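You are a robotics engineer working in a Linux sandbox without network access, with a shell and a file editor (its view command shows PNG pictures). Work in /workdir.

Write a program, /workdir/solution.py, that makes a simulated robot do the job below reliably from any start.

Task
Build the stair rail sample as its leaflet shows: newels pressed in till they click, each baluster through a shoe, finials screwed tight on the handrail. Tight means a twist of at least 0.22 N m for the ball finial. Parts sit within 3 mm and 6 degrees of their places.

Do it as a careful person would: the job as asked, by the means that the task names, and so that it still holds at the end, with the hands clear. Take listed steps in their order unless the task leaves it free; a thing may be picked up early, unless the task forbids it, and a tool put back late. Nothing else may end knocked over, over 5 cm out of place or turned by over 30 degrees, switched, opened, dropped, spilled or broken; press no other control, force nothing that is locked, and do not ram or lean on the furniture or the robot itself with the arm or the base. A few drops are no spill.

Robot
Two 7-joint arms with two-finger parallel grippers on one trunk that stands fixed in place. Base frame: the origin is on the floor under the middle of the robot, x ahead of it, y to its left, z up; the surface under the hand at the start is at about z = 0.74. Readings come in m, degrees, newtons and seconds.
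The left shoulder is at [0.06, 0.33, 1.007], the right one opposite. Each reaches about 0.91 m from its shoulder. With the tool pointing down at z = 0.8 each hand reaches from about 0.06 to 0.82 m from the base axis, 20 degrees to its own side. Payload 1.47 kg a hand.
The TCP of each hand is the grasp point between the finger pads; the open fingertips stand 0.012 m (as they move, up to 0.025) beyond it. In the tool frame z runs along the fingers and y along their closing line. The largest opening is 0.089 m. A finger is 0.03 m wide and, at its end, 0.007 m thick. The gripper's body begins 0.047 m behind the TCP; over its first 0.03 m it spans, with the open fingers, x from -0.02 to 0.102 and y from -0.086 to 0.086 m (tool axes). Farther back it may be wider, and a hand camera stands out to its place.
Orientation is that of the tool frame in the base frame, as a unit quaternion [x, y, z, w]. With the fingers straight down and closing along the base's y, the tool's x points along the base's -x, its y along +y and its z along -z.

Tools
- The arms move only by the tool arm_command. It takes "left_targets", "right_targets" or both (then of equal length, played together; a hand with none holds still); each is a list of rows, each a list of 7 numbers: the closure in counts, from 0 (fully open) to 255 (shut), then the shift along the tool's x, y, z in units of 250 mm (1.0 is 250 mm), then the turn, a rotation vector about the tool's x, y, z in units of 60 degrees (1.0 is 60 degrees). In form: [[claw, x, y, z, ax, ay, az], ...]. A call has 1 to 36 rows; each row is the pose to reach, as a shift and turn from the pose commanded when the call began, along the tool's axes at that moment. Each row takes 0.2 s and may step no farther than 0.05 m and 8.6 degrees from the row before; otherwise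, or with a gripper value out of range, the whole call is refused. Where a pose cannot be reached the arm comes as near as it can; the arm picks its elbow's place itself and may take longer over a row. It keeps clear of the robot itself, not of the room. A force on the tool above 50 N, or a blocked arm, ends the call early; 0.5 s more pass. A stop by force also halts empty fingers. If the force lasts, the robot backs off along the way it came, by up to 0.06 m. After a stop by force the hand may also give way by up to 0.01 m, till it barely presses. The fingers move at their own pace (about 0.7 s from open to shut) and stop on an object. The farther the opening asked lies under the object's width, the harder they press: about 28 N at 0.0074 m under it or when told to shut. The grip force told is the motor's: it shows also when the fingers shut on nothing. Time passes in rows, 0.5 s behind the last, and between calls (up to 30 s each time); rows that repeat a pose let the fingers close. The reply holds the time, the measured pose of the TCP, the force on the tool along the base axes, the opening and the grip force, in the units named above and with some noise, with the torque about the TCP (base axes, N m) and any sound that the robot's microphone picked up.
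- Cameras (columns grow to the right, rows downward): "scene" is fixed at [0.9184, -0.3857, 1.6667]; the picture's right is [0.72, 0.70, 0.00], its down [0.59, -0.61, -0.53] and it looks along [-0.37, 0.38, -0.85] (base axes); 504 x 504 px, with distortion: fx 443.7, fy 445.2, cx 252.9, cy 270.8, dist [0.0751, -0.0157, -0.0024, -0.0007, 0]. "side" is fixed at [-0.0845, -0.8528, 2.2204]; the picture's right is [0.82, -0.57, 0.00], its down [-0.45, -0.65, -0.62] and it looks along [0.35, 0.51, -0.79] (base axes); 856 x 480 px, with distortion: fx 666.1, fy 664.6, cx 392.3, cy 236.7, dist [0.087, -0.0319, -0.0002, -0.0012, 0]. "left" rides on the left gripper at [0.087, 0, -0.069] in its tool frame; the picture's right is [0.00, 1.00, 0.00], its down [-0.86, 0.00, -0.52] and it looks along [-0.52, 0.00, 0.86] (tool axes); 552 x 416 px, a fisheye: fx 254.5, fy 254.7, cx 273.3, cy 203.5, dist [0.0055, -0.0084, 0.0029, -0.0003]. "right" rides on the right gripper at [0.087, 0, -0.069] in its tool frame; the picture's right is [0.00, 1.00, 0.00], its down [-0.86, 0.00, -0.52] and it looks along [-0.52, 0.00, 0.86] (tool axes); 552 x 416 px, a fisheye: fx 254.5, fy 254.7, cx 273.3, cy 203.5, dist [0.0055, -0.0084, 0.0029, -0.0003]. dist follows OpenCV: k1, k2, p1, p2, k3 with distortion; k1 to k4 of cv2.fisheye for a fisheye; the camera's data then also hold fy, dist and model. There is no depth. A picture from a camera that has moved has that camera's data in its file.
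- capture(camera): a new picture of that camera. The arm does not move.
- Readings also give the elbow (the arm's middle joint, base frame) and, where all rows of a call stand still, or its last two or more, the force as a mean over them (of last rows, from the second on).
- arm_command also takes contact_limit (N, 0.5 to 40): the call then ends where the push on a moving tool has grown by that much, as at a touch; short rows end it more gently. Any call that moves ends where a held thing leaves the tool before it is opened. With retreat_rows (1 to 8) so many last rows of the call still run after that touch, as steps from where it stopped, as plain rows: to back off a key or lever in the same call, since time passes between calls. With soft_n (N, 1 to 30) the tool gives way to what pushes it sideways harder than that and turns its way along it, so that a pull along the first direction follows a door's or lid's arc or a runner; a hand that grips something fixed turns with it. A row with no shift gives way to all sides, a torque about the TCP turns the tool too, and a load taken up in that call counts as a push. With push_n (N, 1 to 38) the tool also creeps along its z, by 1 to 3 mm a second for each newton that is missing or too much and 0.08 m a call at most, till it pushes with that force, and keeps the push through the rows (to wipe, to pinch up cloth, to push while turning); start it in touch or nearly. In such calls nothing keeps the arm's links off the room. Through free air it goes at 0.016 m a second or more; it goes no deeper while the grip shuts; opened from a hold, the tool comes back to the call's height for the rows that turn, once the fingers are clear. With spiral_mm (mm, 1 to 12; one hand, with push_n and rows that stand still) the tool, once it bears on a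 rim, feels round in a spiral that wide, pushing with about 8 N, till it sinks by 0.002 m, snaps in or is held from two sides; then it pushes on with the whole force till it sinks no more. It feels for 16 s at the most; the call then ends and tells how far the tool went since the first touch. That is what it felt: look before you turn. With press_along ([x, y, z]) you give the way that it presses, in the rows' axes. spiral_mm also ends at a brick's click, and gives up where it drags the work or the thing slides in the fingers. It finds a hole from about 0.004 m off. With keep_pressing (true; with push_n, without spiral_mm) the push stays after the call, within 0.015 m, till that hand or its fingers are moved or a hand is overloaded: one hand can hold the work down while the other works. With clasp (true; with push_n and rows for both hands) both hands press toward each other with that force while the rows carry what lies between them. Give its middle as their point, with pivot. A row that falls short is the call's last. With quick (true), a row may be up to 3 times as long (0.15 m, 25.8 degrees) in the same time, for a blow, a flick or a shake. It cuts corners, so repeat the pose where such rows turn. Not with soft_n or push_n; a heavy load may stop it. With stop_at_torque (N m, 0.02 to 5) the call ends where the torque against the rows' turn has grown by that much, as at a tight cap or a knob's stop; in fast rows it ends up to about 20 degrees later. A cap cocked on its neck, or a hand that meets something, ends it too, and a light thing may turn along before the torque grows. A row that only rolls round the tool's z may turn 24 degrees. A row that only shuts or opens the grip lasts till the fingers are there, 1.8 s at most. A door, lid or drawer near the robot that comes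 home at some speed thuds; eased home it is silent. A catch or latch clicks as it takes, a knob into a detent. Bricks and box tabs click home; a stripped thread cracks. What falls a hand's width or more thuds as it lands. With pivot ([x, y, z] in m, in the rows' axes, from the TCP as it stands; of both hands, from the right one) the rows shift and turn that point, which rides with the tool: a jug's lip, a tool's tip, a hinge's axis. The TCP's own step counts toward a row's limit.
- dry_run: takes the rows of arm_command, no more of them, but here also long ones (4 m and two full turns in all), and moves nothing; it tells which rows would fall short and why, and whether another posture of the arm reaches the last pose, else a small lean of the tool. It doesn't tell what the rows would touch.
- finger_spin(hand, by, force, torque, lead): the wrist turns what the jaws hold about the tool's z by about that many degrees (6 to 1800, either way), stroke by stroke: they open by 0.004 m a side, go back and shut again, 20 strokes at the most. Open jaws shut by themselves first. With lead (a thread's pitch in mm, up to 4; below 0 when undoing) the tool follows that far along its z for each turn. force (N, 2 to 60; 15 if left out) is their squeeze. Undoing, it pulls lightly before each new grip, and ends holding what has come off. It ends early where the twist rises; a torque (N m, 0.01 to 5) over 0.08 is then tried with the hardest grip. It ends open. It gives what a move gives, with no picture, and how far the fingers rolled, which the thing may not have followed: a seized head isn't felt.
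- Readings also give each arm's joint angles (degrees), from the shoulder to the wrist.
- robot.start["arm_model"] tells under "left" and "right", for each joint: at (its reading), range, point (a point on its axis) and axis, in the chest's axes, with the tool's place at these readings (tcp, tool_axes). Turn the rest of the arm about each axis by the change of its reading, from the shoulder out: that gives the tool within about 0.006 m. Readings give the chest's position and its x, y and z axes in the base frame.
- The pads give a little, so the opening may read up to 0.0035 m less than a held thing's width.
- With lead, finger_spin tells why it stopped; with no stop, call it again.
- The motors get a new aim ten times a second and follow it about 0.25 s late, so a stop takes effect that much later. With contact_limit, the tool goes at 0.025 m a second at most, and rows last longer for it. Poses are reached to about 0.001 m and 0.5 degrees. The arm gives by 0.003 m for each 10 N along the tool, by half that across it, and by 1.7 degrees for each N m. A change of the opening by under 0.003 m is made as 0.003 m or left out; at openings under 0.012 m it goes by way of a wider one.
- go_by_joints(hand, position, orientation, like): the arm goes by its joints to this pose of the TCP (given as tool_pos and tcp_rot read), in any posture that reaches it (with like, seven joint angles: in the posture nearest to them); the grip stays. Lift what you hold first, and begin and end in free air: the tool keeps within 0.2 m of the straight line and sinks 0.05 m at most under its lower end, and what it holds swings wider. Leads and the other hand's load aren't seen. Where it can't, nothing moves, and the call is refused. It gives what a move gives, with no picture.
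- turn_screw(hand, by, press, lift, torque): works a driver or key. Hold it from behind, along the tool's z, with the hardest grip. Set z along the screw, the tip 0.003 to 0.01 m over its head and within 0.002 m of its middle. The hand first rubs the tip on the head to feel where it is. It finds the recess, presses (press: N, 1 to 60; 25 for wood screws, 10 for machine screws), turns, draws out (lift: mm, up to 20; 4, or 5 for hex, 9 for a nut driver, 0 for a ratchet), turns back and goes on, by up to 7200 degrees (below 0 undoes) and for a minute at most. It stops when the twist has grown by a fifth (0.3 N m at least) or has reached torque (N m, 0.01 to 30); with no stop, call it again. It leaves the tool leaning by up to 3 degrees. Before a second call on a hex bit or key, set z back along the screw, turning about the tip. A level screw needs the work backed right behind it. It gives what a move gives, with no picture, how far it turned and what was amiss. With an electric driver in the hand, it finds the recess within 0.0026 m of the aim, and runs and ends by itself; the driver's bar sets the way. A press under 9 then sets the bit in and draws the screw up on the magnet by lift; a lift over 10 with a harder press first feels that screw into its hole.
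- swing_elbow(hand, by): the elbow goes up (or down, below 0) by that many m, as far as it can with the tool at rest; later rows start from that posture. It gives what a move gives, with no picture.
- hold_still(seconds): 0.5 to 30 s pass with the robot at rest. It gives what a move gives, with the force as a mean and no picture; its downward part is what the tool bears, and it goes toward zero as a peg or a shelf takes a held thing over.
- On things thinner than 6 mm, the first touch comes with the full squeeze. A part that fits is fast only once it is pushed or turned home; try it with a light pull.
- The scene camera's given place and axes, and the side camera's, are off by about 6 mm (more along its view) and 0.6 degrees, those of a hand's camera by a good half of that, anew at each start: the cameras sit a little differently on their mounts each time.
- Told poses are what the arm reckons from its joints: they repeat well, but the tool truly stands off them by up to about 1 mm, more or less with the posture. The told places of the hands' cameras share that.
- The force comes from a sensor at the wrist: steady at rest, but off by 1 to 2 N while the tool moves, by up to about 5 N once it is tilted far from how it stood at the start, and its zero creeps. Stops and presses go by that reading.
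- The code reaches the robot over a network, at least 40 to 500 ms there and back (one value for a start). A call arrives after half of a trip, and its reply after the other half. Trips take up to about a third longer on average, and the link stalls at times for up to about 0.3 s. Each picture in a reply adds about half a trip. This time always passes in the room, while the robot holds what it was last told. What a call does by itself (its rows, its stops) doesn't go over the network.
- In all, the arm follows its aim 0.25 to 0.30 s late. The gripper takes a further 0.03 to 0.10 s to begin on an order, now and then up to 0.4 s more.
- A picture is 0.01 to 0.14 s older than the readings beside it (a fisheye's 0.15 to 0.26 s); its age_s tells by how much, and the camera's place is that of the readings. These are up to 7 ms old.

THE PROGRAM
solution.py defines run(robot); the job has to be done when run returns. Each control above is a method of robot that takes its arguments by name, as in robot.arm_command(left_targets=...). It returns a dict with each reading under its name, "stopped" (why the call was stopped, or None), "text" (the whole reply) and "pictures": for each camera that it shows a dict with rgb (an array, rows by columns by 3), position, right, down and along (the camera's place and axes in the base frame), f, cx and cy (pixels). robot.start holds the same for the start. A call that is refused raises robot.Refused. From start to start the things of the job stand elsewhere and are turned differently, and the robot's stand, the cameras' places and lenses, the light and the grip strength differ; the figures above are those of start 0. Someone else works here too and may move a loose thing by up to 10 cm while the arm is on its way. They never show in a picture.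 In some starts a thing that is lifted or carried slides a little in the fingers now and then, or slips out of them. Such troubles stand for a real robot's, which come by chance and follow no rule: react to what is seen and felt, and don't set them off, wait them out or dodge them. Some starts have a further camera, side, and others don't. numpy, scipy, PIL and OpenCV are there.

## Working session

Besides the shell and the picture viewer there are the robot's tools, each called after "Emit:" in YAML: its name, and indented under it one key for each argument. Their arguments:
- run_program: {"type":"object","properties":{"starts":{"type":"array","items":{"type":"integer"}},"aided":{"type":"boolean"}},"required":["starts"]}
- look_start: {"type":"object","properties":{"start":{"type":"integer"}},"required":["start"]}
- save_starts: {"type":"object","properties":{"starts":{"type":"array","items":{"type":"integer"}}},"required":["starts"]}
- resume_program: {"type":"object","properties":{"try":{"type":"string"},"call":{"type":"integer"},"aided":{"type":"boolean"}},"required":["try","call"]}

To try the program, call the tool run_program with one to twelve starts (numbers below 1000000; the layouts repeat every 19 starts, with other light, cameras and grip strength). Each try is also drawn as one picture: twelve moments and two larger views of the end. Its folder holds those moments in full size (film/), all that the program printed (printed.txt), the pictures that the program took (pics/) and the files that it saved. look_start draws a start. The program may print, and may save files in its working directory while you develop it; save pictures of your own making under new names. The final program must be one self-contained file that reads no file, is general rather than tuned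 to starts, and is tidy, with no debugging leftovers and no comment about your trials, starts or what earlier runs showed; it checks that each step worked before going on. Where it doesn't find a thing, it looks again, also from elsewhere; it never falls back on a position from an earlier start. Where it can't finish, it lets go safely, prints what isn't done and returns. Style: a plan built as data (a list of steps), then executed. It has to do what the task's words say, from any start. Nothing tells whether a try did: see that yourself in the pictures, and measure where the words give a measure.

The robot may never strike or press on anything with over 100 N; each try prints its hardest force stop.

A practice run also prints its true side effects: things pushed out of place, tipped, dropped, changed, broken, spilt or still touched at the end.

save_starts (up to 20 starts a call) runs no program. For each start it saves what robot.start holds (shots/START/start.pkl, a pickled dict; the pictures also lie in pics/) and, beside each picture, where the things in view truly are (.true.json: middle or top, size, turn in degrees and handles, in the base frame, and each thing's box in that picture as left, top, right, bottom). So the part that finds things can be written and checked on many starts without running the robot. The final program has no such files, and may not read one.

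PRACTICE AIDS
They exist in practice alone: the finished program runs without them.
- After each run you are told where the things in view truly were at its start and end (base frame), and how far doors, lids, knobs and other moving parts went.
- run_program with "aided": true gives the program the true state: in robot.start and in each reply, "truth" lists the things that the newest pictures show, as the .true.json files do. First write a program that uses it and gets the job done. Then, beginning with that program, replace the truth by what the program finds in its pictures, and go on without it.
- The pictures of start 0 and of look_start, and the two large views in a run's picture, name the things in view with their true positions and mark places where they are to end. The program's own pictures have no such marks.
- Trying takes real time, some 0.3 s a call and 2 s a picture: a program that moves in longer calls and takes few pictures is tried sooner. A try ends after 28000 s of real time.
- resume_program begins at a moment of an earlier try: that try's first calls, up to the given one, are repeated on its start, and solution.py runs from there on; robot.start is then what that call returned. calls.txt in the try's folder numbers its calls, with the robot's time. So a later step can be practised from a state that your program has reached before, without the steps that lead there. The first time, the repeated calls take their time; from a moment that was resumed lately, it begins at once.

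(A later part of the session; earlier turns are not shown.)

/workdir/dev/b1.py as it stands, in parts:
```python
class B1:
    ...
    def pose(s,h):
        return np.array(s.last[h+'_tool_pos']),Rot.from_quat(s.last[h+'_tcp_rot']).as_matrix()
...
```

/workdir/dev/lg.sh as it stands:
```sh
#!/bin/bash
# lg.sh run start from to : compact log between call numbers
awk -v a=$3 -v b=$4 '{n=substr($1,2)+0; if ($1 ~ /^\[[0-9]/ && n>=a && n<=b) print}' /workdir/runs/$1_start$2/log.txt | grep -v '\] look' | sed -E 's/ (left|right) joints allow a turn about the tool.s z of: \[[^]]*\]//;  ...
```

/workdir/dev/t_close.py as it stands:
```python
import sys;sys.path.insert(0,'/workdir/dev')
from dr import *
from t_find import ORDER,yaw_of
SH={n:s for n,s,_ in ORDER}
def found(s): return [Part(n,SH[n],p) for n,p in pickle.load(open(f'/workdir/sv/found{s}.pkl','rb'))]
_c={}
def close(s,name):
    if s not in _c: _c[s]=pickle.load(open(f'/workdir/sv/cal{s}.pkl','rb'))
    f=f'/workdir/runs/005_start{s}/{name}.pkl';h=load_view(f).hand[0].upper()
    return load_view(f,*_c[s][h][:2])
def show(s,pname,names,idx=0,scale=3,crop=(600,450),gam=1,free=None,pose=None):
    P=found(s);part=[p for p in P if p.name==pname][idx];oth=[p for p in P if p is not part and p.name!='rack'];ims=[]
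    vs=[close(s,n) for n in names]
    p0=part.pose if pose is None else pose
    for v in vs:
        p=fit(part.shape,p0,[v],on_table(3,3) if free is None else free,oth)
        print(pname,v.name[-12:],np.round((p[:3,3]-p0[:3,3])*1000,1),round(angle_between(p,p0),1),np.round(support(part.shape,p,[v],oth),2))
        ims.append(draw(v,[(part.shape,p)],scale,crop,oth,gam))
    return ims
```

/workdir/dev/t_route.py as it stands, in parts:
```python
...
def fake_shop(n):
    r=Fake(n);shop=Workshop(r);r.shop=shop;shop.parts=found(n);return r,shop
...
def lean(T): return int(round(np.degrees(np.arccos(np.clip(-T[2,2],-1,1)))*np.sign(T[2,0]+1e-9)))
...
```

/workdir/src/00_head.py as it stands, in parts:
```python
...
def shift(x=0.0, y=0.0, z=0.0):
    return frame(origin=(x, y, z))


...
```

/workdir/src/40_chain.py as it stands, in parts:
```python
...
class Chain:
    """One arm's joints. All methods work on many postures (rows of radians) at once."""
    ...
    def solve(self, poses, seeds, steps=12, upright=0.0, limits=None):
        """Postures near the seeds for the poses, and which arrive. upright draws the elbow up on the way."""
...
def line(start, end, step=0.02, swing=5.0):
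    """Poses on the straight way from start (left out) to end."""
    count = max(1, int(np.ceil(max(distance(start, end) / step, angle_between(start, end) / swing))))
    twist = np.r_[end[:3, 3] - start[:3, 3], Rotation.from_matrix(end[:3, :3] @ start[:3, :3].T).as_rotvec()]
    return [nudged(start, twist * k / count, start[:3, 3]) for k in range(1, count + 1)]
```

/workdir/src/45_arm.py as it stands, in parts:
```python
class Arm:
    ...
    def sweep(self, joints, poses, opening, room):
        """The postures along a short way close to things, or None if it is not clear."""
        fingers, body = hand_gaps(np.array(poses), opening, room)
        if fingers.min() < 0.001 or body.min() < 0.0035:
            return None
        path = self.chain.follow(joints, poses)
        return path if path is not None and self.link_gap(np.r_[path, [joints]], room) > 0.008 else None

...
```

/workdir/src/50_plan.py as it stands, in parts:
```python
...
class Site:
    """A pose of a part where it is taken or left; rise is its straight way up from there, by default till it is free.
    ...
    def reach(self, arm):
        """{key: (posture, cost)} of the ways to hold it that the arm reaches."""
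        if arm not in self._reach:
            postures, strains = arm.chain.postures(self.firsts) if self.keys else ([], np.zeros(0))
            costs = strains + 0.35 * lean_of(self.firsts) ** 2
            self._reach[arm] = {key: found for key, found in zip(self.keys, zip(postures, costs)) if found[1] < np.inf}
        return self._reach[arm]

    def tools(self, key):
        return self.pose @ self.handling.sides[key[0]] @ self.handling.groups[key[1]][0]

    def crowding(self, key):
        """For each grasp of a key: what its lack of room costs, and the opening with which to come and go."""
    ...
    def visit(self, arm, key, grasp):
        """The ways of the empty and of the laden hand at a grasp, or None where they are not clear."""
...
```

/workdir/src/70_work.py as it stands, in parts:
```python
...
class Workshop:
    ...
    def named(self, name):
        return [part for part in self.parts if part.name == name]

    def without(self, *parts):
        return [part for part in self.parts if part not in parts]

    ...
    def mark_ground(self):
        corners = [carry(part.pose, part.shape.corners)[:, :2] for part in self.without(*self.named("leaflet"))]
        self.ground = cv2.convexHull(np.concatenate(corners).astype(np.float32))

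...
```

View /workdir/start0/pics/000_scene.png

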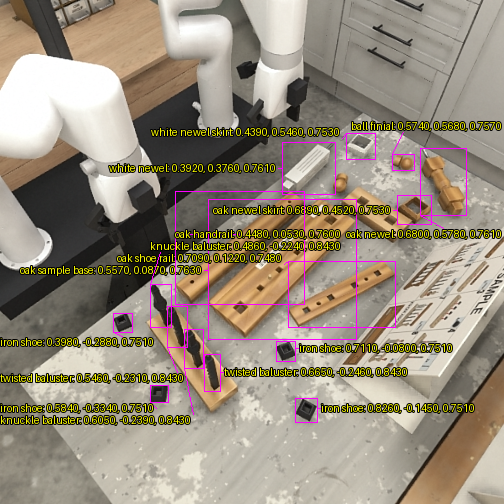

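View /workdir/runs/010_start4/film.png

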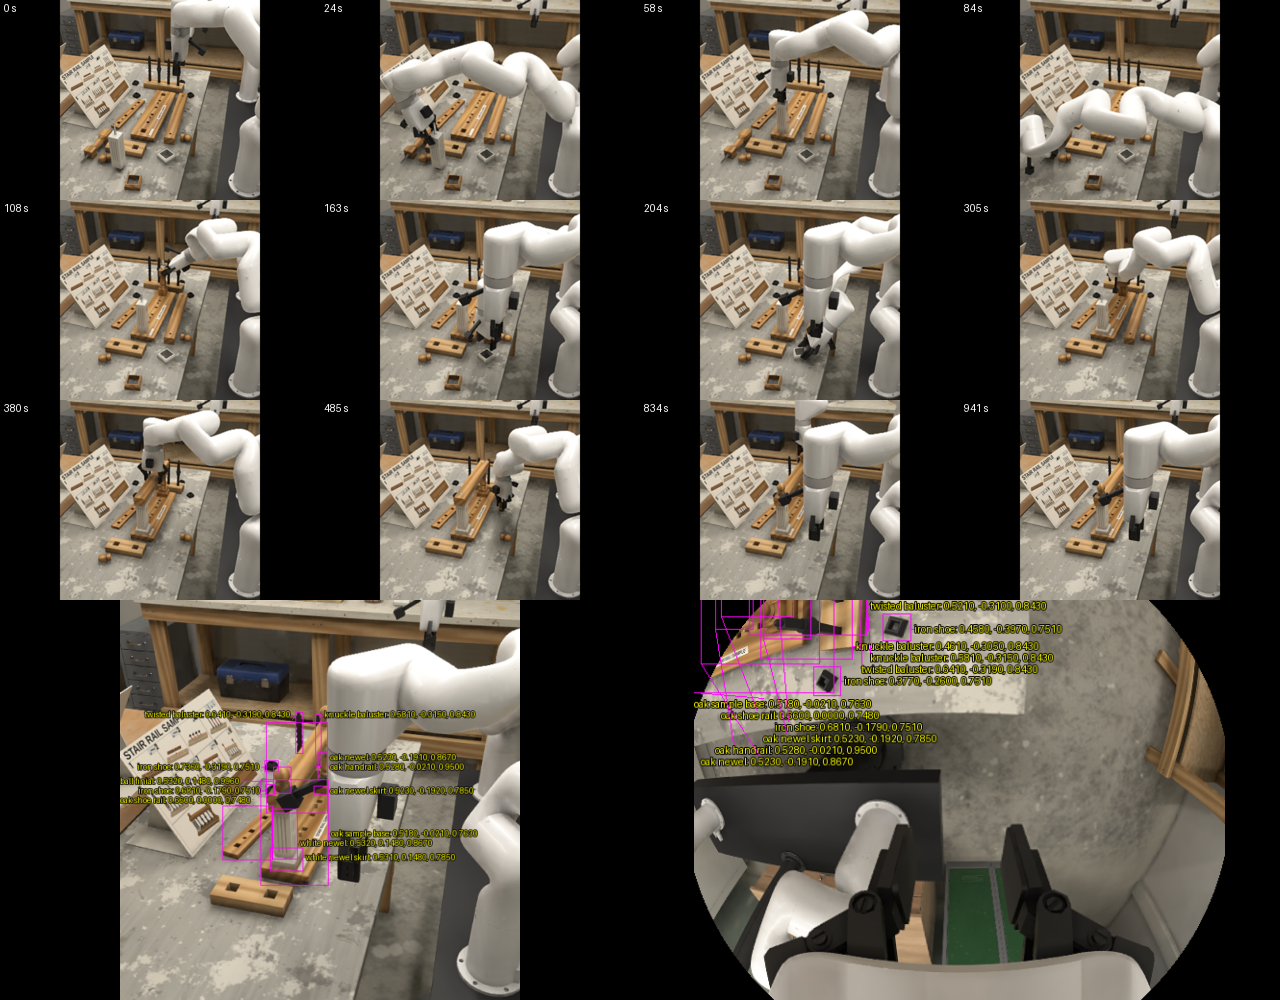

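```bash
cd /workdir; dev/lg.sh 010 4 0 400 200 | head -230
```

```text
[0 0s] #### choose white newel -170 left lean -30 -30 cost 1.8 
[0 0s] == build_in white newel
[1 6s] go_ r dJ1 J[-34 -35 -1 126 -1 89 -34] p [299.7 -500.1 1100.1] F [0.3, -0.1, -0.1] w 0.0888 
[2 7s] arm l 1r c106 d[0. 0. 0.] a0.0 p [385.6 69.7 1076.9] F [-0.3, 0.1, -0.3] w 0.0522 
[3 11s] go_ l dJ1 J[-1 54 -2 35 -4 121 -10] p [612.7 367. 969.4] F [-0.4, 0.7, 0.2] w 0.0522 
[5 12s] fit white newel moved [-0.81 -0.14 -0. ] 0.6deg share 0.54 vs truth [-0.83 0.38 0.5 ] yaw -0.2 tilt 0.0/0
[6 14s] arm l 1r c106 d[-0.13 0.15 0.26] a0.6 p [612.7 366.8 969.2] F [-0.3, 0.5, -0.1] w 0.0522 
[7 19s] arm l 18r c106 d[-0. 0. 70.] a0.0 {'contact_limit': 8} p [577.7 369.9 908.6] F [-0.4, 0.6, 0.2] w 0.0522 
[9 20s] fit white newel moved [0.26 -0.24 0. ] 0.0deg share 0.53 vs truth [-0.57 0.15 0.5 ] yaw -0.2 tilt 0.0/0
[10 22s] arm l 1r c255 d[0. 0. 0.] a0.0 p [577.9 370. 908.4] F [-0.2, 0.6, 0.1] w 0.0422 
[12 24s] fit white newel moved [0.1 -0.42 0. ] 0.4deg share 0.50 vs truth [-0.47 -0.28 0.5 ] yaw -0.6 tilt 0.0/0
[13 26s] arm l 3r c255 d[-12.64 -0.05 -21.49] a0.0 p [577.2 370.1 932.5] F [-0.8, 0.7, -2.5] w 0.0422 
[14 27s] go_ l dJ0 J[-1 39 -1 61 -4 110 -9] p [577.4 369. 971.2] F [-0.4, 0.7, -2.0] w 0.0422 
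[15 29s] go_ l dJ3 J[13 34 4 63 5 112 14] p [540.4 170.5 1002.5] F [0.2, 0.4, -2.2] w 0.0422 
[16 30s] go_ l dJ0 J[17 37 0 66 8 106 15] p [546.3 147.2 954.9] F [-1.0, 0.4, -2.0] w 0.0422 
[18 32s] fit white newel moved [0.52 -0.02 0.58] 0.3deg share 0.67 vs truth [0.09 -0.31 0.29] yaw -0.0 tilt 0.4/0
[18 32s] fit white newel moved [0.64 -0.01 0.62] 0.4deg share 0.67 vs truth [0.21 -0.3 0.32] yaw -0.0 tilt 0.5/0
[18 32s] fit base moved [0.2 0.73 0. ] 0.1deg share 0.71 vs truth [-0.84 -0.25 0.5 ] yaw -0.5 tilt 0.0/0
[18 32s] == leave left
[19 34s] arm l 1r c255 d[-0.73 -1.36 0.42] a0.5 p [545.8 148.1 955. ] F [-0.7, 0.5, -1.9] w 0.0422 
[20 35s] arm l 3r c255 d[5.61 -0.04 9.82] a0.0 {'contact_limit': 6} p [545.8 147.9 943.4] F [-0.7, 0.7, -2.0] w 0.0422 
[21 39s] arm l 16r c255 d[14.88 -0.1 26.05] a0.0 {'contact_limit': 6} p [546.5 148. 919.5] F [-0.5, 0.2, 0.1] w 0.0422 STOP touch@16
[22 41s] arm l 1r c106 d[0. 0. 0.] a0.0 p [545.3 147.9 919.6] F [-0.2, 0.3, 0.2] w 0.0514 
[23 43s] arm l 8r c106 d[0. -0. -70.] a0.0 p [580.3 147.6 980.2] F [-0.9, 0.7, 0.2] w 0.0514 
[25 45s] fit white newel moved [0.98 0.2 1.74] 0.1deg share 0.63 vs truth [-0.45 0.66 0.24] yaw -0.4 tilt 0.0/0
[25 45s] == press white newel left
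[26 47s] arm l 1r c215 d[0. 0. 0.] a0.0 p [580.2 147.5 980.2] F [-0.8, 0.8, 0.3] w 0.0137 
[27 49s] go_ l dJ1 J[21 10 -1 92 0 78 18] p [558.6 154.3 1041. ] F [-0.2, 0.0, 0.2] w 0.0137 
[28 51s] go_ l dJ1 J[22 5 0 102 0 73 20] p [530.3 147.5 1019.6] F [-0.1, 0.0, 0.2] w 0.0137 
[30 52s] fit white newel moved [-0.35 -0.07 0. ] 0.7deg share 0.56 vs truth [-1.78 0.38 -1.5 ] yaw 0.2 tilt 0.0/0
[31 54s] arm l 1r c215 d[-0.02 0.09 0.24] a0.0 p [530.8 147.6 1020. ] F [0.0, 0.0, 0.0] w 0.0137 
[32 58s] arm l 15r c215 d[0. 0. 57.04] a0.0 {'contact_limit': 6} p [530.8 147.7 962.1] F [-0.3, 0.0, 0.4] w 0.0137 
[33 60s] arm l 6r c215 d[0. 0. 11.] a0.0 {'contact_limit': 5} p [531.7 147.4 956.5] F [-0.2, 0.0, 1.0] w 0.0137 STOP touch@6
[34 66s] arm l 23r c215 d[0. 0. 22.11] a0.0 {'contact_limit': 40} p [531.6 147.2 955.2] F [-10.2, 4.1, 32.7] M [0.28, 0.63, -0.02] w 0.0144 heard: snap
[35 68s] arm l 9r c215 d[0. 0. -85.04] a0.0 p [530.3 148.1 1019.4] F [0.0, 0.2, 0.0] w 0.0137 
[37 70s] fit white newel moved [0.87 -0.22 0.03] 0.1deg share 0.59 vs truth [-0.92 0.16 -0.47] yaw 0.1 tilt 0.0/0
[37 70s] #### choose oak newel 170 left lean -40 50 cost 3.0 
[37 70s] == build_in oak newel
[38 73s] arm l 1r c106 d[0. 0. 0.] a0.0 p [530.4 148. 1019.1] F [0.0, 0.4, 0.0] w 0.0514 
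[39 74s] go_ l dJ0 J[21 5 0 96 0 79 20] p [530.8 146.7 1058.7] F [-0.4, 0.4, -0.1] w 0.0514 
[40 76s] go_ l dJ1 J[-19 67 2 40 34 92 60] p [717.7 394.1 834.3] F [0.0, 1.1, 0.6] w 0.0514 
[42 78s] fit oak newel moved [-0.08 -1.14 0. ] 0.1deg share 0.44 vs truth [-0.59 -0.04 0. ] yaw 7.0 tilt 90.0/90
[43 80s] arm l 1r c106 d[-1.09 0.35 0.85] a0.1 p [718. 392.9 834.1] F [-0.1, 0.9, 0.4] w 0.0514 
[44 84s] arm l 18r c106 d[-0. 0. 70.] a0.0 {'contact_limit': 8} p [711.8 347.4 780.4] F [-0.2, 0.8, 0.7] w 0.0514 
[46 86s] fit oak newel moved [0.02 -0.45 0. ] 0.2deg share 0.36 vs truth [-0.57 -0.49 0. ] yaw 7.0 tilt 90.0/90
[47 88s] arm l 1r c255 d[0. 0. 0.] a0.0 p [712. 347.7 780.7] F [-0.1, 1.2, 0.8] w 0.0422 
[49 89s] fit oak newel moved [0.25 -0.39 0. ] 0.1deg share 0.38 vs truth [-0.32 -0.88 0. ] yaw 7.0 tilt 90.0/90
[50 92s] arm l 3r c255 d[-16.12 -0.25 -19.18] a0.0 p [711.8 347.9 805.4] F [-0.1, 1.0, -1.3] w 0.0422 
[51 94s] go_ l dJ0 J[-16 58 2 55 35 85 60] p [711.8 347.6 843.5] F [-0.4, 0.6, -1.2] w 0.0422 
[52 97s] go_ l dJ0 J[22 31 1 67 -14 83 72] p [650.6 140.8 1019.1] F [-0.4, 0.2, -2.0] w 0.0422 
[53 99s] go_ l dJ2 J[58 28 2 94 -63 47 99] p [502.5 -191.5 960.8] F [0.2, -0.1, -1.7] w 0.0422 
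[55 100s] fit oak newel moved [-1.07 0.05 1.07] 0.7deg share 0.54 vs truth [-1.55 0.31 -0.16] yaw 0.5 tilt 1.0/0
[55 100s] fit oak newel moved [-1.16 0.07 1.53] 0.7deg share 0.55 vs truth [-1.63 0.33 0.29] yaw 0.5 tilt 1.1/0
[55 100s] fit base moved [0.64 0.14 0. ] 0.0deg share 0.71 vs truth [-0.2 -0.12 0.5 ] yaw -0.5 tilt 0.0/0
[55 100s] == leave left
[56 102s] arm l 1r c255 d[0.83 -0.84 0.99] a0.8 p [503.5 -189.9 960.9] F [0.1, -0.2, -1.8] w 0.0422 
[57 104s] arm l 3r c255 d[-9.2 -0.07 7.53] a0.0 {'contact_limit': 6} p [504. -189.9 949.4] F [0.0, -0.3, -1.5] w 0.0422 
[58 108s] arm l 16r c255 d[-23.22 -0.19 18.99] a0.0 {'contact_limit': 6} p [503.7 -190.8 924.6] F [-0.3, 0.1, 0.5] w 0.0422 STOP touch@16
[59 109s] arm l 1r c106 d[0. 0. 0.] a0.0 p [503.2 -190.1 924.6] F [-0.1, 0.1, 0.4] w 0.0514 
[60 112s] arm l 8r c106 d[0. 0. -70.] a0.0 p [449.9 -188.5 968.6] F [-0.1, -0.3, 0.0] w 0.0514 
[62 113s] fit oak newel moved [1.22 -0.69 0.84] 0.2deg share 0.49 vs truth [0.67 0.02 -0.66] yaw 0.4 tilt 0.1/0
[62 113s] == press oak newel left
[63 116s] arm l 1r c215 d[0. 0. 0.] a0.0 p [449.9 -188.6 968.5] F [-0.1, -0.3, 0.0] w 0.0137 
[64 119s] go_ l dJ0 J[-1 -28 7 124 -17 85 15] p [394.5 363.6 1103.4] F [-0.4, -0.1, 0.0] w 0.0137 
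[65 121s] go_ l dJ1 J[-34 -35 -1 126 0 89 -35] p [300.6 499.6 1099.8] F [-0.3, 0.1, 0.1] w 0.0137 
[66 123s] arm r 1r c215 d[0. 0. 0.] a0.0 p [299.9 -499.8 1100.2] F [-0.3, 0.2, -0.3] w 0.0137 
[67 126s] go_ r dJ5 J[12 1 5 107 0 72 18] p [522.6 -191.8 1019. ] F [-0.1, 0.1, -0.1] w 0.0137 
[69 128s] fit oak newel moved [-0.55 -1.94 0. ] 0.1deg share 0.43 vs truth [-1.1 -1.23 -1.5 ] yaw 0.5 tilt 0.0/0
[70 130s] arm r 1r c215 d[-1.27 0.92 -0.06] a0.0 p [521.6 -192.3 1020.2] F [0.0, -0.1, -0.1] w 0.0137 
[71 134s] arm r 15r c215 d[0. 0. 57.04] a0.0 {'contact_limit': 6} p [521. -192.2 963.2] F [0.1, 0.4, 0.0] w 0.0137 
[72 136s] arm r 6r c215 d[0. 0. 11.] a0.0 {'contact_limit': 5} p [521.4 -192.2 955.6] F [-0.2, 0.3, 0.5] w 0.0137 STOP touch@6
[73 142s] arm r 21r c215 d[0. 0. 20.54] a0.0 {'contact_limit': 40} p [521.1 -191.6 954.5] F [-13.9, -4.3, 31.9] M [-0.28, 0.61, 0.04] w 0.0144 heard: snap
[74 144s] arm r 9r c215 d[0. 0. -85.04] a0.0 p [520.8 -192.2 1020.1] F [0.0, -0.1, -0.1] w 0.0137 
[76 146s] fit oak newel moved [-0.62 0.72 -2.24] 0.2deg share 0.45 vs truth [-1.72 -1.51 -2.74] yaw 0.6 tilt 0.2/0
[76 146s] #### choose white skirt -170 right lean 0 0 cost 0.7 RELAY to [416.52 256.17 740. ]
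[76 146s] == set_down white skirt
[77 154s] arm r 1r c57 d[0. 0. 0.] a0.0 p [520.8 -192.1 1020. ] F [-0.1, 0.0, -0.2] w 0.0696 
[78 156s] go_ r dJ0 J[23 -3 17 106 1 76 41] p [415.8 -27.7 1050.9] F [0.1, 0.4, 0.1] w 0.0696 
[79 159s] go_ r dJ1 J[61 52 1 62 -1 67 6] p [387.7 268.6 835.7] F [0.3, 0.0, -0.2] w 0.0696 
[81 160s] fit white skirt moved [0.14 -2.95 0. ] 0.1deg share 0.56 vs truth [-0.41 -1.91 0. ] yaw -0.2 tilt 0.0/0
[82 163s] arm r 1r c57 d[-2.01 1.8 0.29] a0.1 p [386.4 266.5 834.1] F [0.1, 0.1, 0.1] w 0.0696 
[83 168s] arm r 18r c57 d[-0. 0. 70.] a0.0 {'contact_limit': 8} p [386.6 266.8 764.1] F [0.0, 0.1, 0.2] w 0.0696 
[85 169s] fit white skirt moved [0.44 0.33 0. ] 0.1deg share 0.50 vs truth [0.02 -1.58 0. ] yaw -0.1 tilt 0.0/0
[86 171s] arm r 1r c255 d[0. 0. 0.] a0.0 p [386.7 266.8 764.3] F [0.1, 0.2, 0.1] w 0.0588 
[88 173s] fit white skirt moved [0.54 -0.21 -0. ] 0.1deg share 0.48 vs truth [0.57 -1.79 -0. ] yaw -0.2 tilt 0.0/0
[89 175s] arm r 3r c255 d[-0.15 -0.15 -25.24] a0.0 p [386.6 266.2 788.7] F [0.2, 0.0, -0.2] w 0.0588 
[90 177s] go_ r dJ0 J[59 56 0 62 0 62 34] p [415.3 256.8 789.4] F [0.0, 0.0, -0.3] w 0.0588 
[92 178s] fit white skirt moved [-0.63 -0.32 -0.67] 0.3deg share 0.48 vs truth [-0.76 -2.33 -0.4 ] yaw -0.4 tilt 0.2/0
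[92 178s] fit white skirt moved [-0.7 -0.36 -0.71] 0.4deg share 0.48 vs truth [-0.82 -2.37 -0.44] yaw -0.4 tilt 0.3/0
[92 178s] == leave right
[93 180s] arm r 1r c255 d[0.3 -0.67 0. ] a0.1 p [415.3 256.9 789.5] F [0.0, 0.0, -0.2] w 0.0588 
[94 182s] arm r 5r c255 d[-0.02 0. 16.85] a0.0 {'contact_limit': 6} p [415.8 257.4 773. ] F [-0.1, 0.1, 0.1] w 0.0588 
[95 184s] arm r 7r c255 d[-0.02 0. 12. ] a0.0 {'contact_limit': 6} p [416.4 258.1 764.3] F [-0.7, -1.3, 3.9] w 0.0588 
[96 185s] arm r 1r c57 d[0. 0. 0.] a0.0 p [415.6 257.3 760.7] F [0.3, 0.2, -0.1] w 0.0688 
[97 188s] arm r 7r c57 d[0. -0. -70.] a0.0 p [415.4 257.2 830.5] F [0.1, -0.1, -0.3] w 0.0688 
[97 188s] #### choose white skirt -170 right lean -40 -40 cost 3.7 
[97 188s] == build_in white skirt
[98 193s] go_ r dJ1 J[66 30 0 109 -72 26 -76] p [357.2 230.1 825. ] F [0.0, 0.0, -0.4] w 0.0688 
[100 194s] fit white skirt moved [2.64 2.59 0. ] 0.4deg share 0.59 vs truth [1.16 -0.24 0. ] yaw -0.8 tilt 0.0/0
[101 196s] arm r 1r c57 d[-2.8 1.91 2.08] a0.4 p [360. 233.4 824.9] F [-0.1, 0.0, -0.6] w 0.0688 
[102 200s] arm r 18r c57 d[0. 0. 70.] a0.0 {'contact_limit': 8} p [401.2 252.1 771.6] F [-0.2, 0.2, -0.4] w 0.0688 
[104 202s] fit white skirt moved [0.26 0.35 0. ] 0.2deg share 0.38 vs truth [1.42 0.1 0. ] yaw -1.0 tilt 0.0/0
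[105 204s] arm r 1r c255 d[0. 0. 0.] a0.0 p [401. 252. 771.6] F [-0.3, 0.0, -0.4] w 0.0592 
[107 206s] fit white skirt moved [0.03 1.11 0. ] 0.6deg share 0.25 vs truth [1.45 0.21 0. ] yaw -0.4 tilt 0.0/0
[108 208s] arm r 3r c255 d[-16.07 0.08 -18.6 ] a0.0 p [400.9 251.9 796.4] F [0.1, 0.1, -0.8] w 0.0592 
[109 210s] go_ r dJ2 J[61 28 5 81 -47 59 -96] p [453.5 234.7 1022.8] F [0.2, 0.1, -1.1] w 0.0592 
[110 212s] go_ r dJ2 J[53 19 4 87 -42 57 -104] p [511.1 151.5 1066.6] F [0.0, 0.0, -0.7] w 0.0592 
[111 214s] go_ r dJ2 J[52 20 4 92 -45 53 -100] p [511.6 149.9 1026.9] F [0.0, 0.3, -0.9] w 0.0592 
[113 215s] fit white skirt moved [-1.16 0.09 0.13] 0.5deg share 0.70 vs truth [0.03 -0.22 0.2 ] yaw 0.0 tilt 0.5/0
[113 215s] fit white skirt moved [-0.91 0.08 -0.62] 1.9deg share 0.71 vs truth [0.28 -0.23 -0.56] yaw 0.0 tilt 1.8/0
[113 215s] fit base moved [0.79 -1.8 0. ] 0.1deg share 0.77 vs truth [0.6 -1.92 0.5 ] yaw -0.4 tilt 0.0/0
[113 215s] fit white newel moved [0.85 1.05 0. ] 0.5deg share 0.47 vs truth [0.11 -0.21 -0.5 ] yaw -0.1 tilt 0.0/0
[113 215s] == leave right
[114 217s] arm r 1r c255 d[-0.53 -1.91 0.45] a0.6 p [512.1 147.8 1026.1] F [-0.1, 0.0, -1.0] w 0.0592 
[115 219s] arm r 2r c255 d[5.02 -0.02 5.87] a0.0 {'contact_limit': 6} p [512.3 148.1 1018.8] F [0.1, 0.2, -0.6] w 0.0592 
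[116 227s] arm r 36r c255 d[46.55 -0.14 54.45] a0.0 {'contact_limit': 6} p [512.4 148.1 947. ] F [-0.1, 0.3, -0.6] w 0.0592 
[117 235s] arm r 36r c255 d[46.55 -0.14 54.45] a0.0 {'contact_limit': 6} p [512.5 147.9 875.6] F [0.2, 0.5, -0.7] w 0.0592 
[118 241s] arm r 28r c255 d[36.21 -0.11 42.35] a0.0 {'contact_limit': 6} p [512.6 148.4 819.5] F [0.0, -0.1, -0.4] w 0.0592 
[119 243s] arm r 1r c57 d[0. 0. 0.] a0.0 p [512.6 148.5 819.6] F [0.0, 0.1, -0.3] w 0.0688 
[120 245s] arm r 7r c57 d[0. -0. -70.] a0.0 p [466.4 149.1 872.8] F [-0.1, 0.0, -0.3] w 0.0688 
[122 246s] fit white skirt moved [0.04 -0.34 -0.07] 1.7deg share 0.69 vs truth [0.15 -0.54 -0.07] yaw -1.4 tilt 1.6/0
[122 246s] #### choose oak skirt 170 left lean -40 -40 cost 3.1 
[122 246s] == build_in oak skirt
[123 251s] go_ r dJ1 J[56 4 4 122 -53 46 -82] p [411.4 84.7 963.3] F [0.0, 0.0, -0.3] w 0.0688 
[124 254s] go_ r dJ0 J[11 -16 2 124 -27 67 -58] p [490.1 -325.5 1047.6] F [0.0, 0.0, 0.0] w 0.0688 
[125 256s] go_ r dJ2 J[-33 -36 -1 127 -1 89 -34] p [299.2 -498.8 1099.8] F [0.1, 0.0, -0.1] w 0.0688 
[126 257s] arm l 1r c57 d[0. 0. 0.] a0.0 p [301.4 499.1 1099.9] F [-0.5, 0.2, 0.0] w 0.0696 
[127 260s] go_ l dJ0 J[-13 49 0 69 -2 101 -3] p [540.9 448.6 824.5] F [-0.8, 0.8, 0.2] w 0.0696 
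[129 261s] fit oak skirt moved [-1.55 -1.01 0. ] 0.0deg share 0.60 vs truth [-1.46 -0.21 0. ] yaw -0.4 tilt 0.0/0
[130 263s] arm l 1r c57 d[-1.52 0.71 1.2 ] a0.0 p [538.7 448. 824.5] F [-0.6, 0.9, 0.0] w 0.0696 
[131 268s] arm l 18r c57 d[-0. 0. 70.] a0.0 {'contact_limit': 8} p [493.8 440.4 770.6] F [-1.1, 0.6, -0.1] w 0.0696 
[133 269s] fit oak skirt moved [-0.4 -0.26 0. ] 0.1deg share 0.40 vs truth [-1.86 -0.46 0. ] yaw -0.5 tilt 0.0/0
[134 272s] arm l 1r c255 d[0. 0. 0.] a0.0 p [494.4 440.1 771.1] F [-0.9, 1.1, 0.4] w 0.0588 
[136 273s] fit oak skirt moved [-0.45 -0.37 0. ] 0.2deg share 0.40 vs truth [-2.31 0.16 0. ] yaw 0.3 tilt 0.0/0
[137 275s] arm l 3r c255 d[-16.18 0. -19.26] a0.0 p [494.4 439.8 796.5] F [-1.1, 0.5, -0.3] w 0.0588 
[138 278s] go_ l dJ1 J[-3 25 -5 78 9 101 24] p [552.5 353.7 996.8] F [0.3, 0.2, -0.2] w 0.0588 
[139 279s] go_ l dJ1 J[14 23 -4 72 20 94 59] p [585.7 146.8 1058.3] F [-0.8, 0.5, -0.1] w 0.0588 
[140 282s] go_ l dJ1 J[43 23 -6 82 41 55 109] p [525.1 -174.2 1066. ] F [-0.5, 0.3, 0.2] w 0.0588 
[141 284s] go_ l dJ2 J[43 24 -4 88 44 50 105] p [523.8 -174.1 1025.7] F [-0.4, 0.4, 0.2] w 0.0588 
[143 285s] fit oak skirt moved [0.43 1.97 0.5 ] 0.2deg share 0.58 vs truth [0.47 0.64 0.69] yaw 0.3 tilt 0.3/0
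[143 285s] fit oak skirt moved [0.42 2.7 0.54] 0.4deg share 0.58 vs truth [0.46 1.37 0.74] yaw 0.3 tilt 0.3/0
[143 285s] fit base moved [0.55 2.5 0. ] 0.3deg share 0.71 vs truth [0.15 0.57 0.5 ] yaw -0.6 tilt 0.0/0
[143 285s] fit oak newel moved [0.94 0.84 -0. ] 0.1deg share 0.46 vs truth [0.66 -0.71 -0.5 ] yaw 0.4 tilt 0.0/0
[143 285s] == leave left
[144 287s] arm l 1r c255 d[0.4 -0.18 -0.34] a0.4 p [524.9 -174. 1026. ] F [-0.2, 0.6, 0.3] w 0.0588 
[145 288s] arm l 3r c255 d[5.67 -0.04 6.69] a0.0 {'contact_limit': 6} p [524.7 -174. 1017.2] F [-0.7, 0.7, 0.0] w 0.0588 
[146 296s] arm l 36r c255 d[46.28 -0.32 54.68] a0.0 {'contact_limit': 6} p [524.1 -173.9 945.7] F [-0.5, 0.8, 0.4] w 0.0588 
[147 305s] arm l 36r c255 d[46.28 -0.32 54.68] a0.0 {'contact_limit': 6} p [524.4 -174. 873.7] F [-0.4, 0.7, 0.6] w 0.0588 
[148 311s] arm l 28r c255 d[36. -0.25 42.53] a0.0 {'contact_limit': 6} p [524.6 -173.9 818.2] F [-0.5, 0.3, 0.2] w 0.0588 
[149 313s] arm l 1r c57 d[0. 0. 0.] a0.0 p [524.8 -173.8 818.2] F [0.0, 0.5, 0.6] w 0.0688 
[150 316s] arm l 7r c57 d[0. -0. -70.] a0.0 p [525. -128.9 872. ] F [-0.4, 0.5, 0.4] w 0.0688 
[152 317s] fit oak skirt moved [0.1 0.43 0.77] 0.9deg share 0.53 vs truth [-0.24 0.71 0.77] yaw 0.3 tilt 0.3/0
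[152 317s] #### choose handrail 0 left lean 0 0 cost 1.2 
[152 317s] == build_in handrail
[153 322s] go_ l dJ2 J[19 5 2 96 0 79 -71] p [533. 148.5 1057.1] F [-0.4, 0.1, 0.2] w 0.0688 
[156 327s] go_ l dJ2 J[42 40 2 46 -1 95 -48] p [526.6 -105.5 1057.5] F [0.1, 0.2, 0.2] w 0.0688 
[158 329s] fit base moved [-1.19 -0.62 0. ] 0.2deg share 0.71 vs truth [-1.04 -0.05 0.5 ] yaw -0.4 tilt 0.0/0
[158 329s] fit oak newel moved [-0.58 1.33 0. ] 0.1deg share 0.51 vs truth [-0.36 0.01 -0.5 ] yaw 0.5 tilt 0.0/0
[158 329s] fit white newel moved [-0.42 -0.46 0. ] 0.2deg share 0.54 vs truth [-0.85 1.2 -0.5 ] yaw -0.4 tilt 0.0/0
[159 332s] arm l 1r c83 d[0. 0. 0.] a0.0 p [526.6 -105.5 1057.5] F [0.0, 0.2, 0.2] w 0.0599 
[160 334s] go_ l dJ4 J[50 21 5 99 -2 60 -33] p [388.5 -128.8 913.1] F [-0.1, -0.1, -0.4] w 0.0599 
[161 335s] go_ l dJ2 J[54 38 2 84 -2 58 -31] p [410.5 -191.8 839.4] F [-0.3, 0.4, 0.0] w 0.0599 
[164 339s] go_ l dJ0 J[54 24 3 101 -1 55 -31] p [375.7 -142.5 879.1] F [-0.1, 0.1, -0.1] w 0.0599 
[165 341s] go_ l dJ6 J[34 -4 -6 145 -1 39 -59] p [399.1 147.8 839.8] F [-0.1, 0.1, 0.0] w 0.0599 
[168 345s] go_ l dJ3 J[42 14 3 121 -1 44 -42] p [404.9 -23.2 840. ] F [-0.2, 0.0, 0.4] w 0.0599 
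[170 346s] fit handrail moved [0.38 1.6 0. ] 0.2deg share 0.42 vs truth [-0.09 1.05 0. ] yaw -0.0 tilt 0.0/0
[171 348s] arm l 1r c83 d[-1.79 -0.36 0.31] a0.2 p [405.3 -20.6 839.9] F [-0.2, -0.1, 0.3] w 0.0599 
[172 352s] arm l 18r c83 d[0. 0. 70.] a0.0 {'contact_limit': 8} p [405.1 -20.3 769.3] F [-0.4, 0.1, 0.2] w 0.0599 
[174 354s] fit handrail moved [0.31 0.01 0. ] 0.0deg share 0.21 vs truth [0.22 1.07 0. ] yaw -0.0 tilt 0.0/0
[175 357s] arm l 1r c255 d[0. 0. 0.] a0.0 p [405.2 -20.2 769.5] F [0.0, -0.6, 0.1] M [0.22, 0.05, 0.05] w 0.0514 
[177 358s] fit handrail moved [-0.28 -0.01 0. ] 0.2deg share 0.21 vs truth [-0.06 1.06 0. ] yaw 0.1 tilt 0.0/0
[178 360s] arm l 3r c255 d[-0.22 -0. -24.91] a0.0 p [405.4 -20.6 794.5] F [-0.2, 0.2, -4.8] w 0.0514 
[179 362s] go_ l dJ2 J[39 2 4 128 0 51 -46] p [390. 21.6 892. ] F [0.0, 0.2, -4.9] w 0.0514 
[180 364s] go_ l dJ2 J[35 9 2 89 0 81 -54] p [480.5 15.1 1067.3] F [-0.6, 0.1, -5.0] w 0.0514 
[181 366s] go_ l dJ3 J[35 22 3 78 -1 80 -54] p [528.6 -21. 1029.1] F [-0.3, 0.0, -5.0] w 0.0514 
[183 368s] fit handrail moved [-0.2 -0.01 0.84] 0.9deg share 0.16 vs truth [-0.72 0.36 1.01] yaw -0.1 tilt 0.7/0
[183 368s] fit handrail moved [-0.5 0.23 1.88] 0.2deg share 0.32 vs truth [-1.02 0.6 2.05] yaw -0.6 tilt 0.3/0
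[183 368s] == leave left
[184 370s] arm l 1r c255 d[0.6 0.93 0. ] a0.3 p [528. -21.4 1027. ] F [-0.1, 0.0, -5.1] w 0.0514 
[185 372s] arm l 4r c255 d[0.03 -0.02 12.58] a0.0 {'contact_limit': 3} p [527.5 -21.7 1014.8] F [-0.2, -0.1, -5.0] w 0.0514 
[186 379s] arm l 31r c255 d[0.13 -0.1 61. ] a0.0 {'contact_limit': 3} p [527.8 -20.9 959.8] F [-0.2, 0.4, -4.7] w 0.0514 STOP touch@31
[187 380s] arm l 1r c83 d[0. 0. 0.] a0.0 p [528. -21. 960.1] F [-0.3, -0.2, 0.5] w 0.0603 
[188 383s] arm l 8r c83 d[0. 0. -70.] a0.0 p [527.5 -21.4 1029.9] F [-0.3, 0.5, 0.1] w 0.0603 
[190 384s] fit handrail moved [-0.35 -0.2 4.82] 2.9deg share 0.38 vs truth [-1.45 0.9 4.82] yaw 0.3 tilt 2.9/0
[190 384s] #### choose finial -170 left lean -28 60 cost 2.7 RELAY to [396.91 -108. 740. ]
[190 384s] == set_down finial
[191 413s] arm l 1r c126 d[0. 0. 0.] a0.0 p [527.5 -21.3 1029.5] F [-0.4, 0.5, 0.1] w 0.0451 
[192 414s] go_ l dJ0 J[34 23 4 70 -2 87 -54] p [528.1 -22.1 1068.4] F [-0.2, 0.0, 0.4] w 0.0451 
[193 417s] go_ l dJ1 J[-8 65 0 35 12 106 25] p [662.8 363.3 850.7] F [-1.1, 0.3, 0.4] M [-0.01, -0.17, 0.06] w 0.0451 
[195 418s] fit finial moved [-0.72 -0.81 0. ] 0.2deg share 0.69 vs truth [-0.57 0.01 0.47] yaw -0.3 tilt 88.0/88
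[196 420s] arm l 1r c126 d[-0.94 0.07 0.59] a0.2 p [662.2 362.9 850.8] F [-0.6, 0.8, 0.5] w 0.0451 
[197 425s] arm l 20r c126 d[28.17 -0. 72.98] a0.0 {'contact_limit': 8} p [653.4 357.5 773.4] F [-0.7, 0.4, 0.2] w 0.0451 
[199 426s] fit finial moved [0.23 -0.35 0. ] 0.1deg share 0.33 vs truth [-0.34 -0.33 0.47] yaw -0.2 tilt 88.0/88
[200 429s] arm l 1r c255 d[0. 0. 0.] a0.0 p [653.5 357.7 773.4] F [-0.7, 0.5, 0.4] w 0.0344 
[202 430s] fit finial moved [0.3 0.21 -0. ] 1.1deg share 0.33 vs truth [-0.04 -0.13 0.47] yaw 1.8 tilt 88.0/88
[203 432s] arm l 3r c255 d[-11.82 0.03 -21.93] a0.0 p [653.3 357.8 797.8] F [-0.8, 0.6, -0.2] w 0.0344 
[204 435s] go_ l dJ0 J[-8 59 0 40 12 106 26] p [653.6 356.7 885.6] F [-0.2, 0.5, 0.0] w 0.0344 
[205 438s] go_ l dJ1 J[30 29 3 85 47 37 -18] p [636.2 -123.3 1013.8] F [-0.2, 0.4, 0.3] w 0.0344 
[205 438s] REFUSED go_by_joints it found no way there; nothing moved
[206 447s] arm l 36r c255 d[-117.33 121.53 -27.35] a27.7 p [476.9 -173.1 1052.9] F [-0.4, 0.6, 0.2] w 0.034 
[207 452s] arm l 21r c255 d[-70.02 0.34 -95.47] a19.2 p [385. -99.5 1047.3] F [-0.2, 0.5, 0.2] w 0.034 
[208 454s] go_ l dJ1 J[66 38 1 140 32 -59 -2] p [385.2 -99. 807.2] F [0.0, 0.1, 0.5] w 0.034 
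[210 456s] fit finial moved [-0.8 0.58 0.55] 0.3deg share 0.60 vs truth [-0.39 -0.52 0.68] yaw -4.3 tilt 1.2/2
[210 456s] fit finial moved [-0.9 0.6 1.36] 1.7deg share 0.62 vs truth [-0.49 -0.49 1.5 ] yaw -4.3 tilt 2.1/2
[210 456s] == leave left
[211 458s] arm l 1r c255 d[0.28 -0.28 0.48] a1.3 p [385.5 -100.1 807.9] F [-0.1, 0.1, 0.1] w 0.034 
[212 460s] arm l 5r c255 d[-15.27 0.38 8.94] a0.0 {'contact_limit': 4} p [385.9 -99.5 790. ] F [-0.2, 0.3, 0.0] w 0.034 
[213 462s] arm l 7r c255 d[-10.35 0.26 6.06] a0.0 {'contact_limit': 4} p [386.1 -99.4 782.5] F [-0.1, 0.3, 1.0] w 0.034 STOP touch@7
[214 463s] arm l 1r c126 d[0. 0. 0.] a0.0 p [386.1 -99.5 782.5] F [-0.2, 0.1, 0.9] w 0.0448 
[215 466s] arm l 8r c126 d[34.64 0. -70. ] a0.0 p [350.2 -75.7 848. ] F [-0.3, 0.1, 0.3] w 0.0448 
[215 466s] #### choose finial -170 left lean 0 0 cost 1.7 
[215 466s] == build_in finial
[216 470s] go_ l dJ1 J[73 -3 -14 129 2 25 -27] p [339.2 -140.1 984.7] F [-0.2, 0.3, 0.7] w 0.0448 
[217 472s] go_ l dJ0 J[52 23 0 106 0 51 -73] p [397.7 -108.5 855.5] F [-0.2, -0.2, 0.2] w 0.0448 
[219 473s] fit finial moved [0.98 1.27 0. ] 0.0deg share 0.57 vs truth [-0.11 0.27 -0.09] yaw -4.6 tilt 0.0/0
[220 475s] arm l 1r c126 d[-1.63 -0.17 0.08] a0.0 p [398.2 -107.2 855.7] F [-0.5, 0.3, 0.0] w 0.0448 
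[221 480s] arm l 18r c126 d[0. 0. 70.] a0.0 {'contact_limit': 8} p [398.5 -107.5 785.4] F [-0.2, 0.1, 0.2] w 0.0448 
[223 481s] fit finial moved [-0.65 -0.09 0. ] 0.0deg share 0.41 vs truth [-0.77 0.18 -0.09] yaw -4.6 tilt 0.0/0
[224 483s] arm l 1r c255 d[0. 0. 0.] a0.0 p [398.5 -107.4 785.6] F [-0.2, 0.1, 0.3] w 0.034 
[226 485s] fit finial moved [-0.17 0.05 0. ] 0.1deg share 0.40 vs truth [-0.93 0.23 -0.09] yaw -4.7 tilt 0.0/0
[227 487s] arm l 3r c255 d[-0.19 -0.21 -25.19] a0.0 p [399.1 -107.2 811.1] F [-0.4, 0.4, -0.1] w 0.034 
[228 490s] go_ l dJ1 J[45 4 0 115 0 61 -80] p [401.6 -14.6 952.3] F [-0.2, 0.2, -0.5] w 0.034 
[229 491s] go_ l dJ2 J[40 -1 -3 104 0 77 -78] p [438.9 45.2 1051.1] F [-0.6, 0.3, 0.1] w 0.034 
[230 492s] go_ l dJ1 J[20 5 1 95 0 80 -70] p [531.3 147.7 1063.5] F [-0.3, 0.2, 0.1] w 0.034 
[232 494s] fit finial moved [0.07 -0.73 0.73] 0.1deg share 0.40 vs truth [-0.35 -0.25 0.76] yaw -4.4 tilt 0.3/0
[232 494s] fit finial moved [0.02 -1.2 1.23] 0.6deg share 0.41 vs truth [-0.4 -0.73 1.26] yaw -4.4 tilt 0.7/0
[232 494s] fit base moved [-1.4 -1.77 0. ] 0.3deg share 0.70 vs truth [-2.45 -1.82 0.5 ] yaw -0.7 tilt 0.0/0
[232 494s] fit white newel moved [0.14 0.3 0. ] 0.0deg share 0.56 vs truth [-1.21 -0.34 -0.5 ] yaw -0.7 tilt 0.0/0
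[232 494s] == leave left
[233 496s] arm l 1r c255 d[-0.04 0.25 0. ] a0.3 p [531.2 148.2 1063.7] F [-0.1, 0.4, 0.0] w 0.034 
```

```bash
cd /workdir; export OMP_NUM_THREADS=1 OPENBLAS_NUM_THREADS=1; cat > dev/x1.py <<'E'
import sys;sys.path.insert(0,'/workdir/dev')
from t_route import *
for n in map(int,sys.argv[1:]):
    r,shop=fake_shop(n);shop.mark_ground()
    print(n,'limits',np.degrees(shop.hands[0].chain.limits).round().tolist(), shop.hands[0].chain.shoulder, shop.hands[1].chain.shoulder)
    for p in shop.named('shoe'):
        here=Site(p.shape,p.pose,shop.without(p))
        for h in shop.hands:
            R=here.reach(h);ok=[];why={}
            for key in R:
                c=here.crowding(key)[0]+here.handling.groups[key[1]][1]
                if np.isinf(c).all(): why['crowd']=why.get('crowd',0)+1;continue
                g=c.argmin();tool=here.tools(key)[g];op=here.crowding(key)[1][g]
                j,a=h.chain.solve(tool,R[key][0],limits=Chain.EASY)
                if not a[0]: why['arr']=why.get('arr',0)+1;continue
                if h.sweep(j[0],line(tool,shift(z=here.rise)@tool),here.handling.width,here.around) is None: why['lift']=why.get('lift',0)+1;continue
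                if here.visit(h,key,g) is None: why['ret']=why.get('ret',0)+1;continue
                ok.append(lean(tool))
            print('  ',(p.pose[:3,3]*1000).round(),h.name,len(R),why,sorted(set(ok)))
E
python3 dev/x1.py 0 2 8
```

```text
0 limits [[-175.0, 175.0], [-116.0, 118.0], [-175.0, 175.0], [-3.0, 181.0], [-175.0, 175.0], [-95.0, 178.0], [-175.0, 175.0]] [0.0599 0.33   1.0069] [ 0.0599 -0.33    1.0069]
   [ 583. -335.  740.] left 12 {'crowd': 12} []
   [ 583. -335.  740.] right 116 {'crowd': 62, 'lift': 4} [-40, -35, -30, -25, -20, -15, -10, -5, 0, 5, 10, 15, 20, 25, 30, 35, 40, 45, 50, 55, 60]
   [ 825. -146.  740.] left 0 {} []
   [ 825. -146.  740.] right 19 {'crowd': 10, 'lift': 9} []
   [710. -80. 740.] left 24 {'lift': 1, 'crowd': 15} [-25, 15, 20, 25, 30, 35, 40, 45]
   [710. -80. 740.] right 80 {'crowd': 43, 'lift': 8} [-25, -20, -15, -10, -5, 0, 5, 10, 15, 20, 25, 30, 35, 40, 45, 50]
   [ 397. -289.  740.] left 78 {'arr': 2, 'crowd': 45, 'lift': 3} [-40, -35, -30, -25, -20, -15, -10, -5, 0, 5, 10, 15, 20, 25, 30, 35, 40, 45, 50]
   [ 397. -289.  740.] right 67 {'crowd': 44, 'ret': 2, 'lift': 1} [-30, -25, -20, -15, 15, 20, 25, 30, 35, 40, 45, 50, 55, 60]
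2 limits [[-175.0, 175.0], [-116.0, 118.0], [-175.0, 175.0], [-3.0, 181.0], [-175.0, 175.0], [-95.0, 178.0], [-175.0, 175.0]] [0.06  0.33  1.007] [ 0.06  -0.33   1.007]
   [ 869. -358.  740.] left 0 {} []
   [ 869. -358.  740.] right 28 {'crowd': 15, 'lift': 13} []
   [ 684. -485.  740.] left 0 {} []
   [ 684. -485.  740.] right 86 {'crowd': 26, 'lift': 19} [-40, -35, -30, -25, -20, -15, -10, -5, 0, 5, 10, 15, 20, 25, 30, 35, 40, 45, 50]
   [ 475. -459.  740.] left 0 {} []
   [ 475. -459.  740.] right 128 {'crowd': 78, 'lift': 10} [-40, -35, -30, -25, -20, -15, -10, -5, 0, 5, 10, 15, 20, 25, 30, 35, 40, 45, 50, 55, 60, 65]
   [ 571. -488.  740.] left 0 {} []
   [ 571. -488.  740.] right 105 {'crowd': 45, 'lift': 21, 'ret': 1} [-40, -35, -30, -25, -20, -15, -10, -5, 0, 5, 10, 15, 20, 25, 30, 35, 40, 45, 50, 55, 60, 65]
8 limits [[-175.0, 175.0], [-116.0, 118.0], [-175.0, 175.0], [-3.0, 181.0], [-175.0, 175.0], [-95.0, 178.0], [-175.0, 175.0]] [0.0601 0.33   1.007 ] [ 0.0601 -0.33    1.007 ]
   [ 537. -344.  740.] left 24 {'crowd': 24} []
   [ 537. -344.  740.] right 108 {'crowd': 57, 'lift': 3, 'ret': 1, 'arr': 1} [-40, -35, -30, -25, -20, -15, -10, -5, 0, 5, 10, 15, 20, 25, 30, 35, 40, 45, 50, 55, 60, 65]
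   [ 814. -356.  740.] left 0 {} []
   [ 814. -356.  740.] right 32 {'lift': 6, 'crowd': 26} []
   [ 855. -264.  740.] left 0 {} []
   [ 855. -264.  740.] right 28 {'crowd': 28} []
   [ 403. -117.  740.] left 109 {'crowd': 40, 'ret': 1, 'lift': 3} [-40, -35, -30, -25, -20, -15, -10, -5, 0, 5, 10, 15, 20, 25, 30, 35, 40, 45]
   [ 403. -117.  740.] right 109 {'arr': 3, 'crowd': 55, 'lift': 1} [-40, -35, -30, -25, -20, -15, -10, -5, 0, 5, 10, 15, 20, 25, 30, 35, 40, 45]
```

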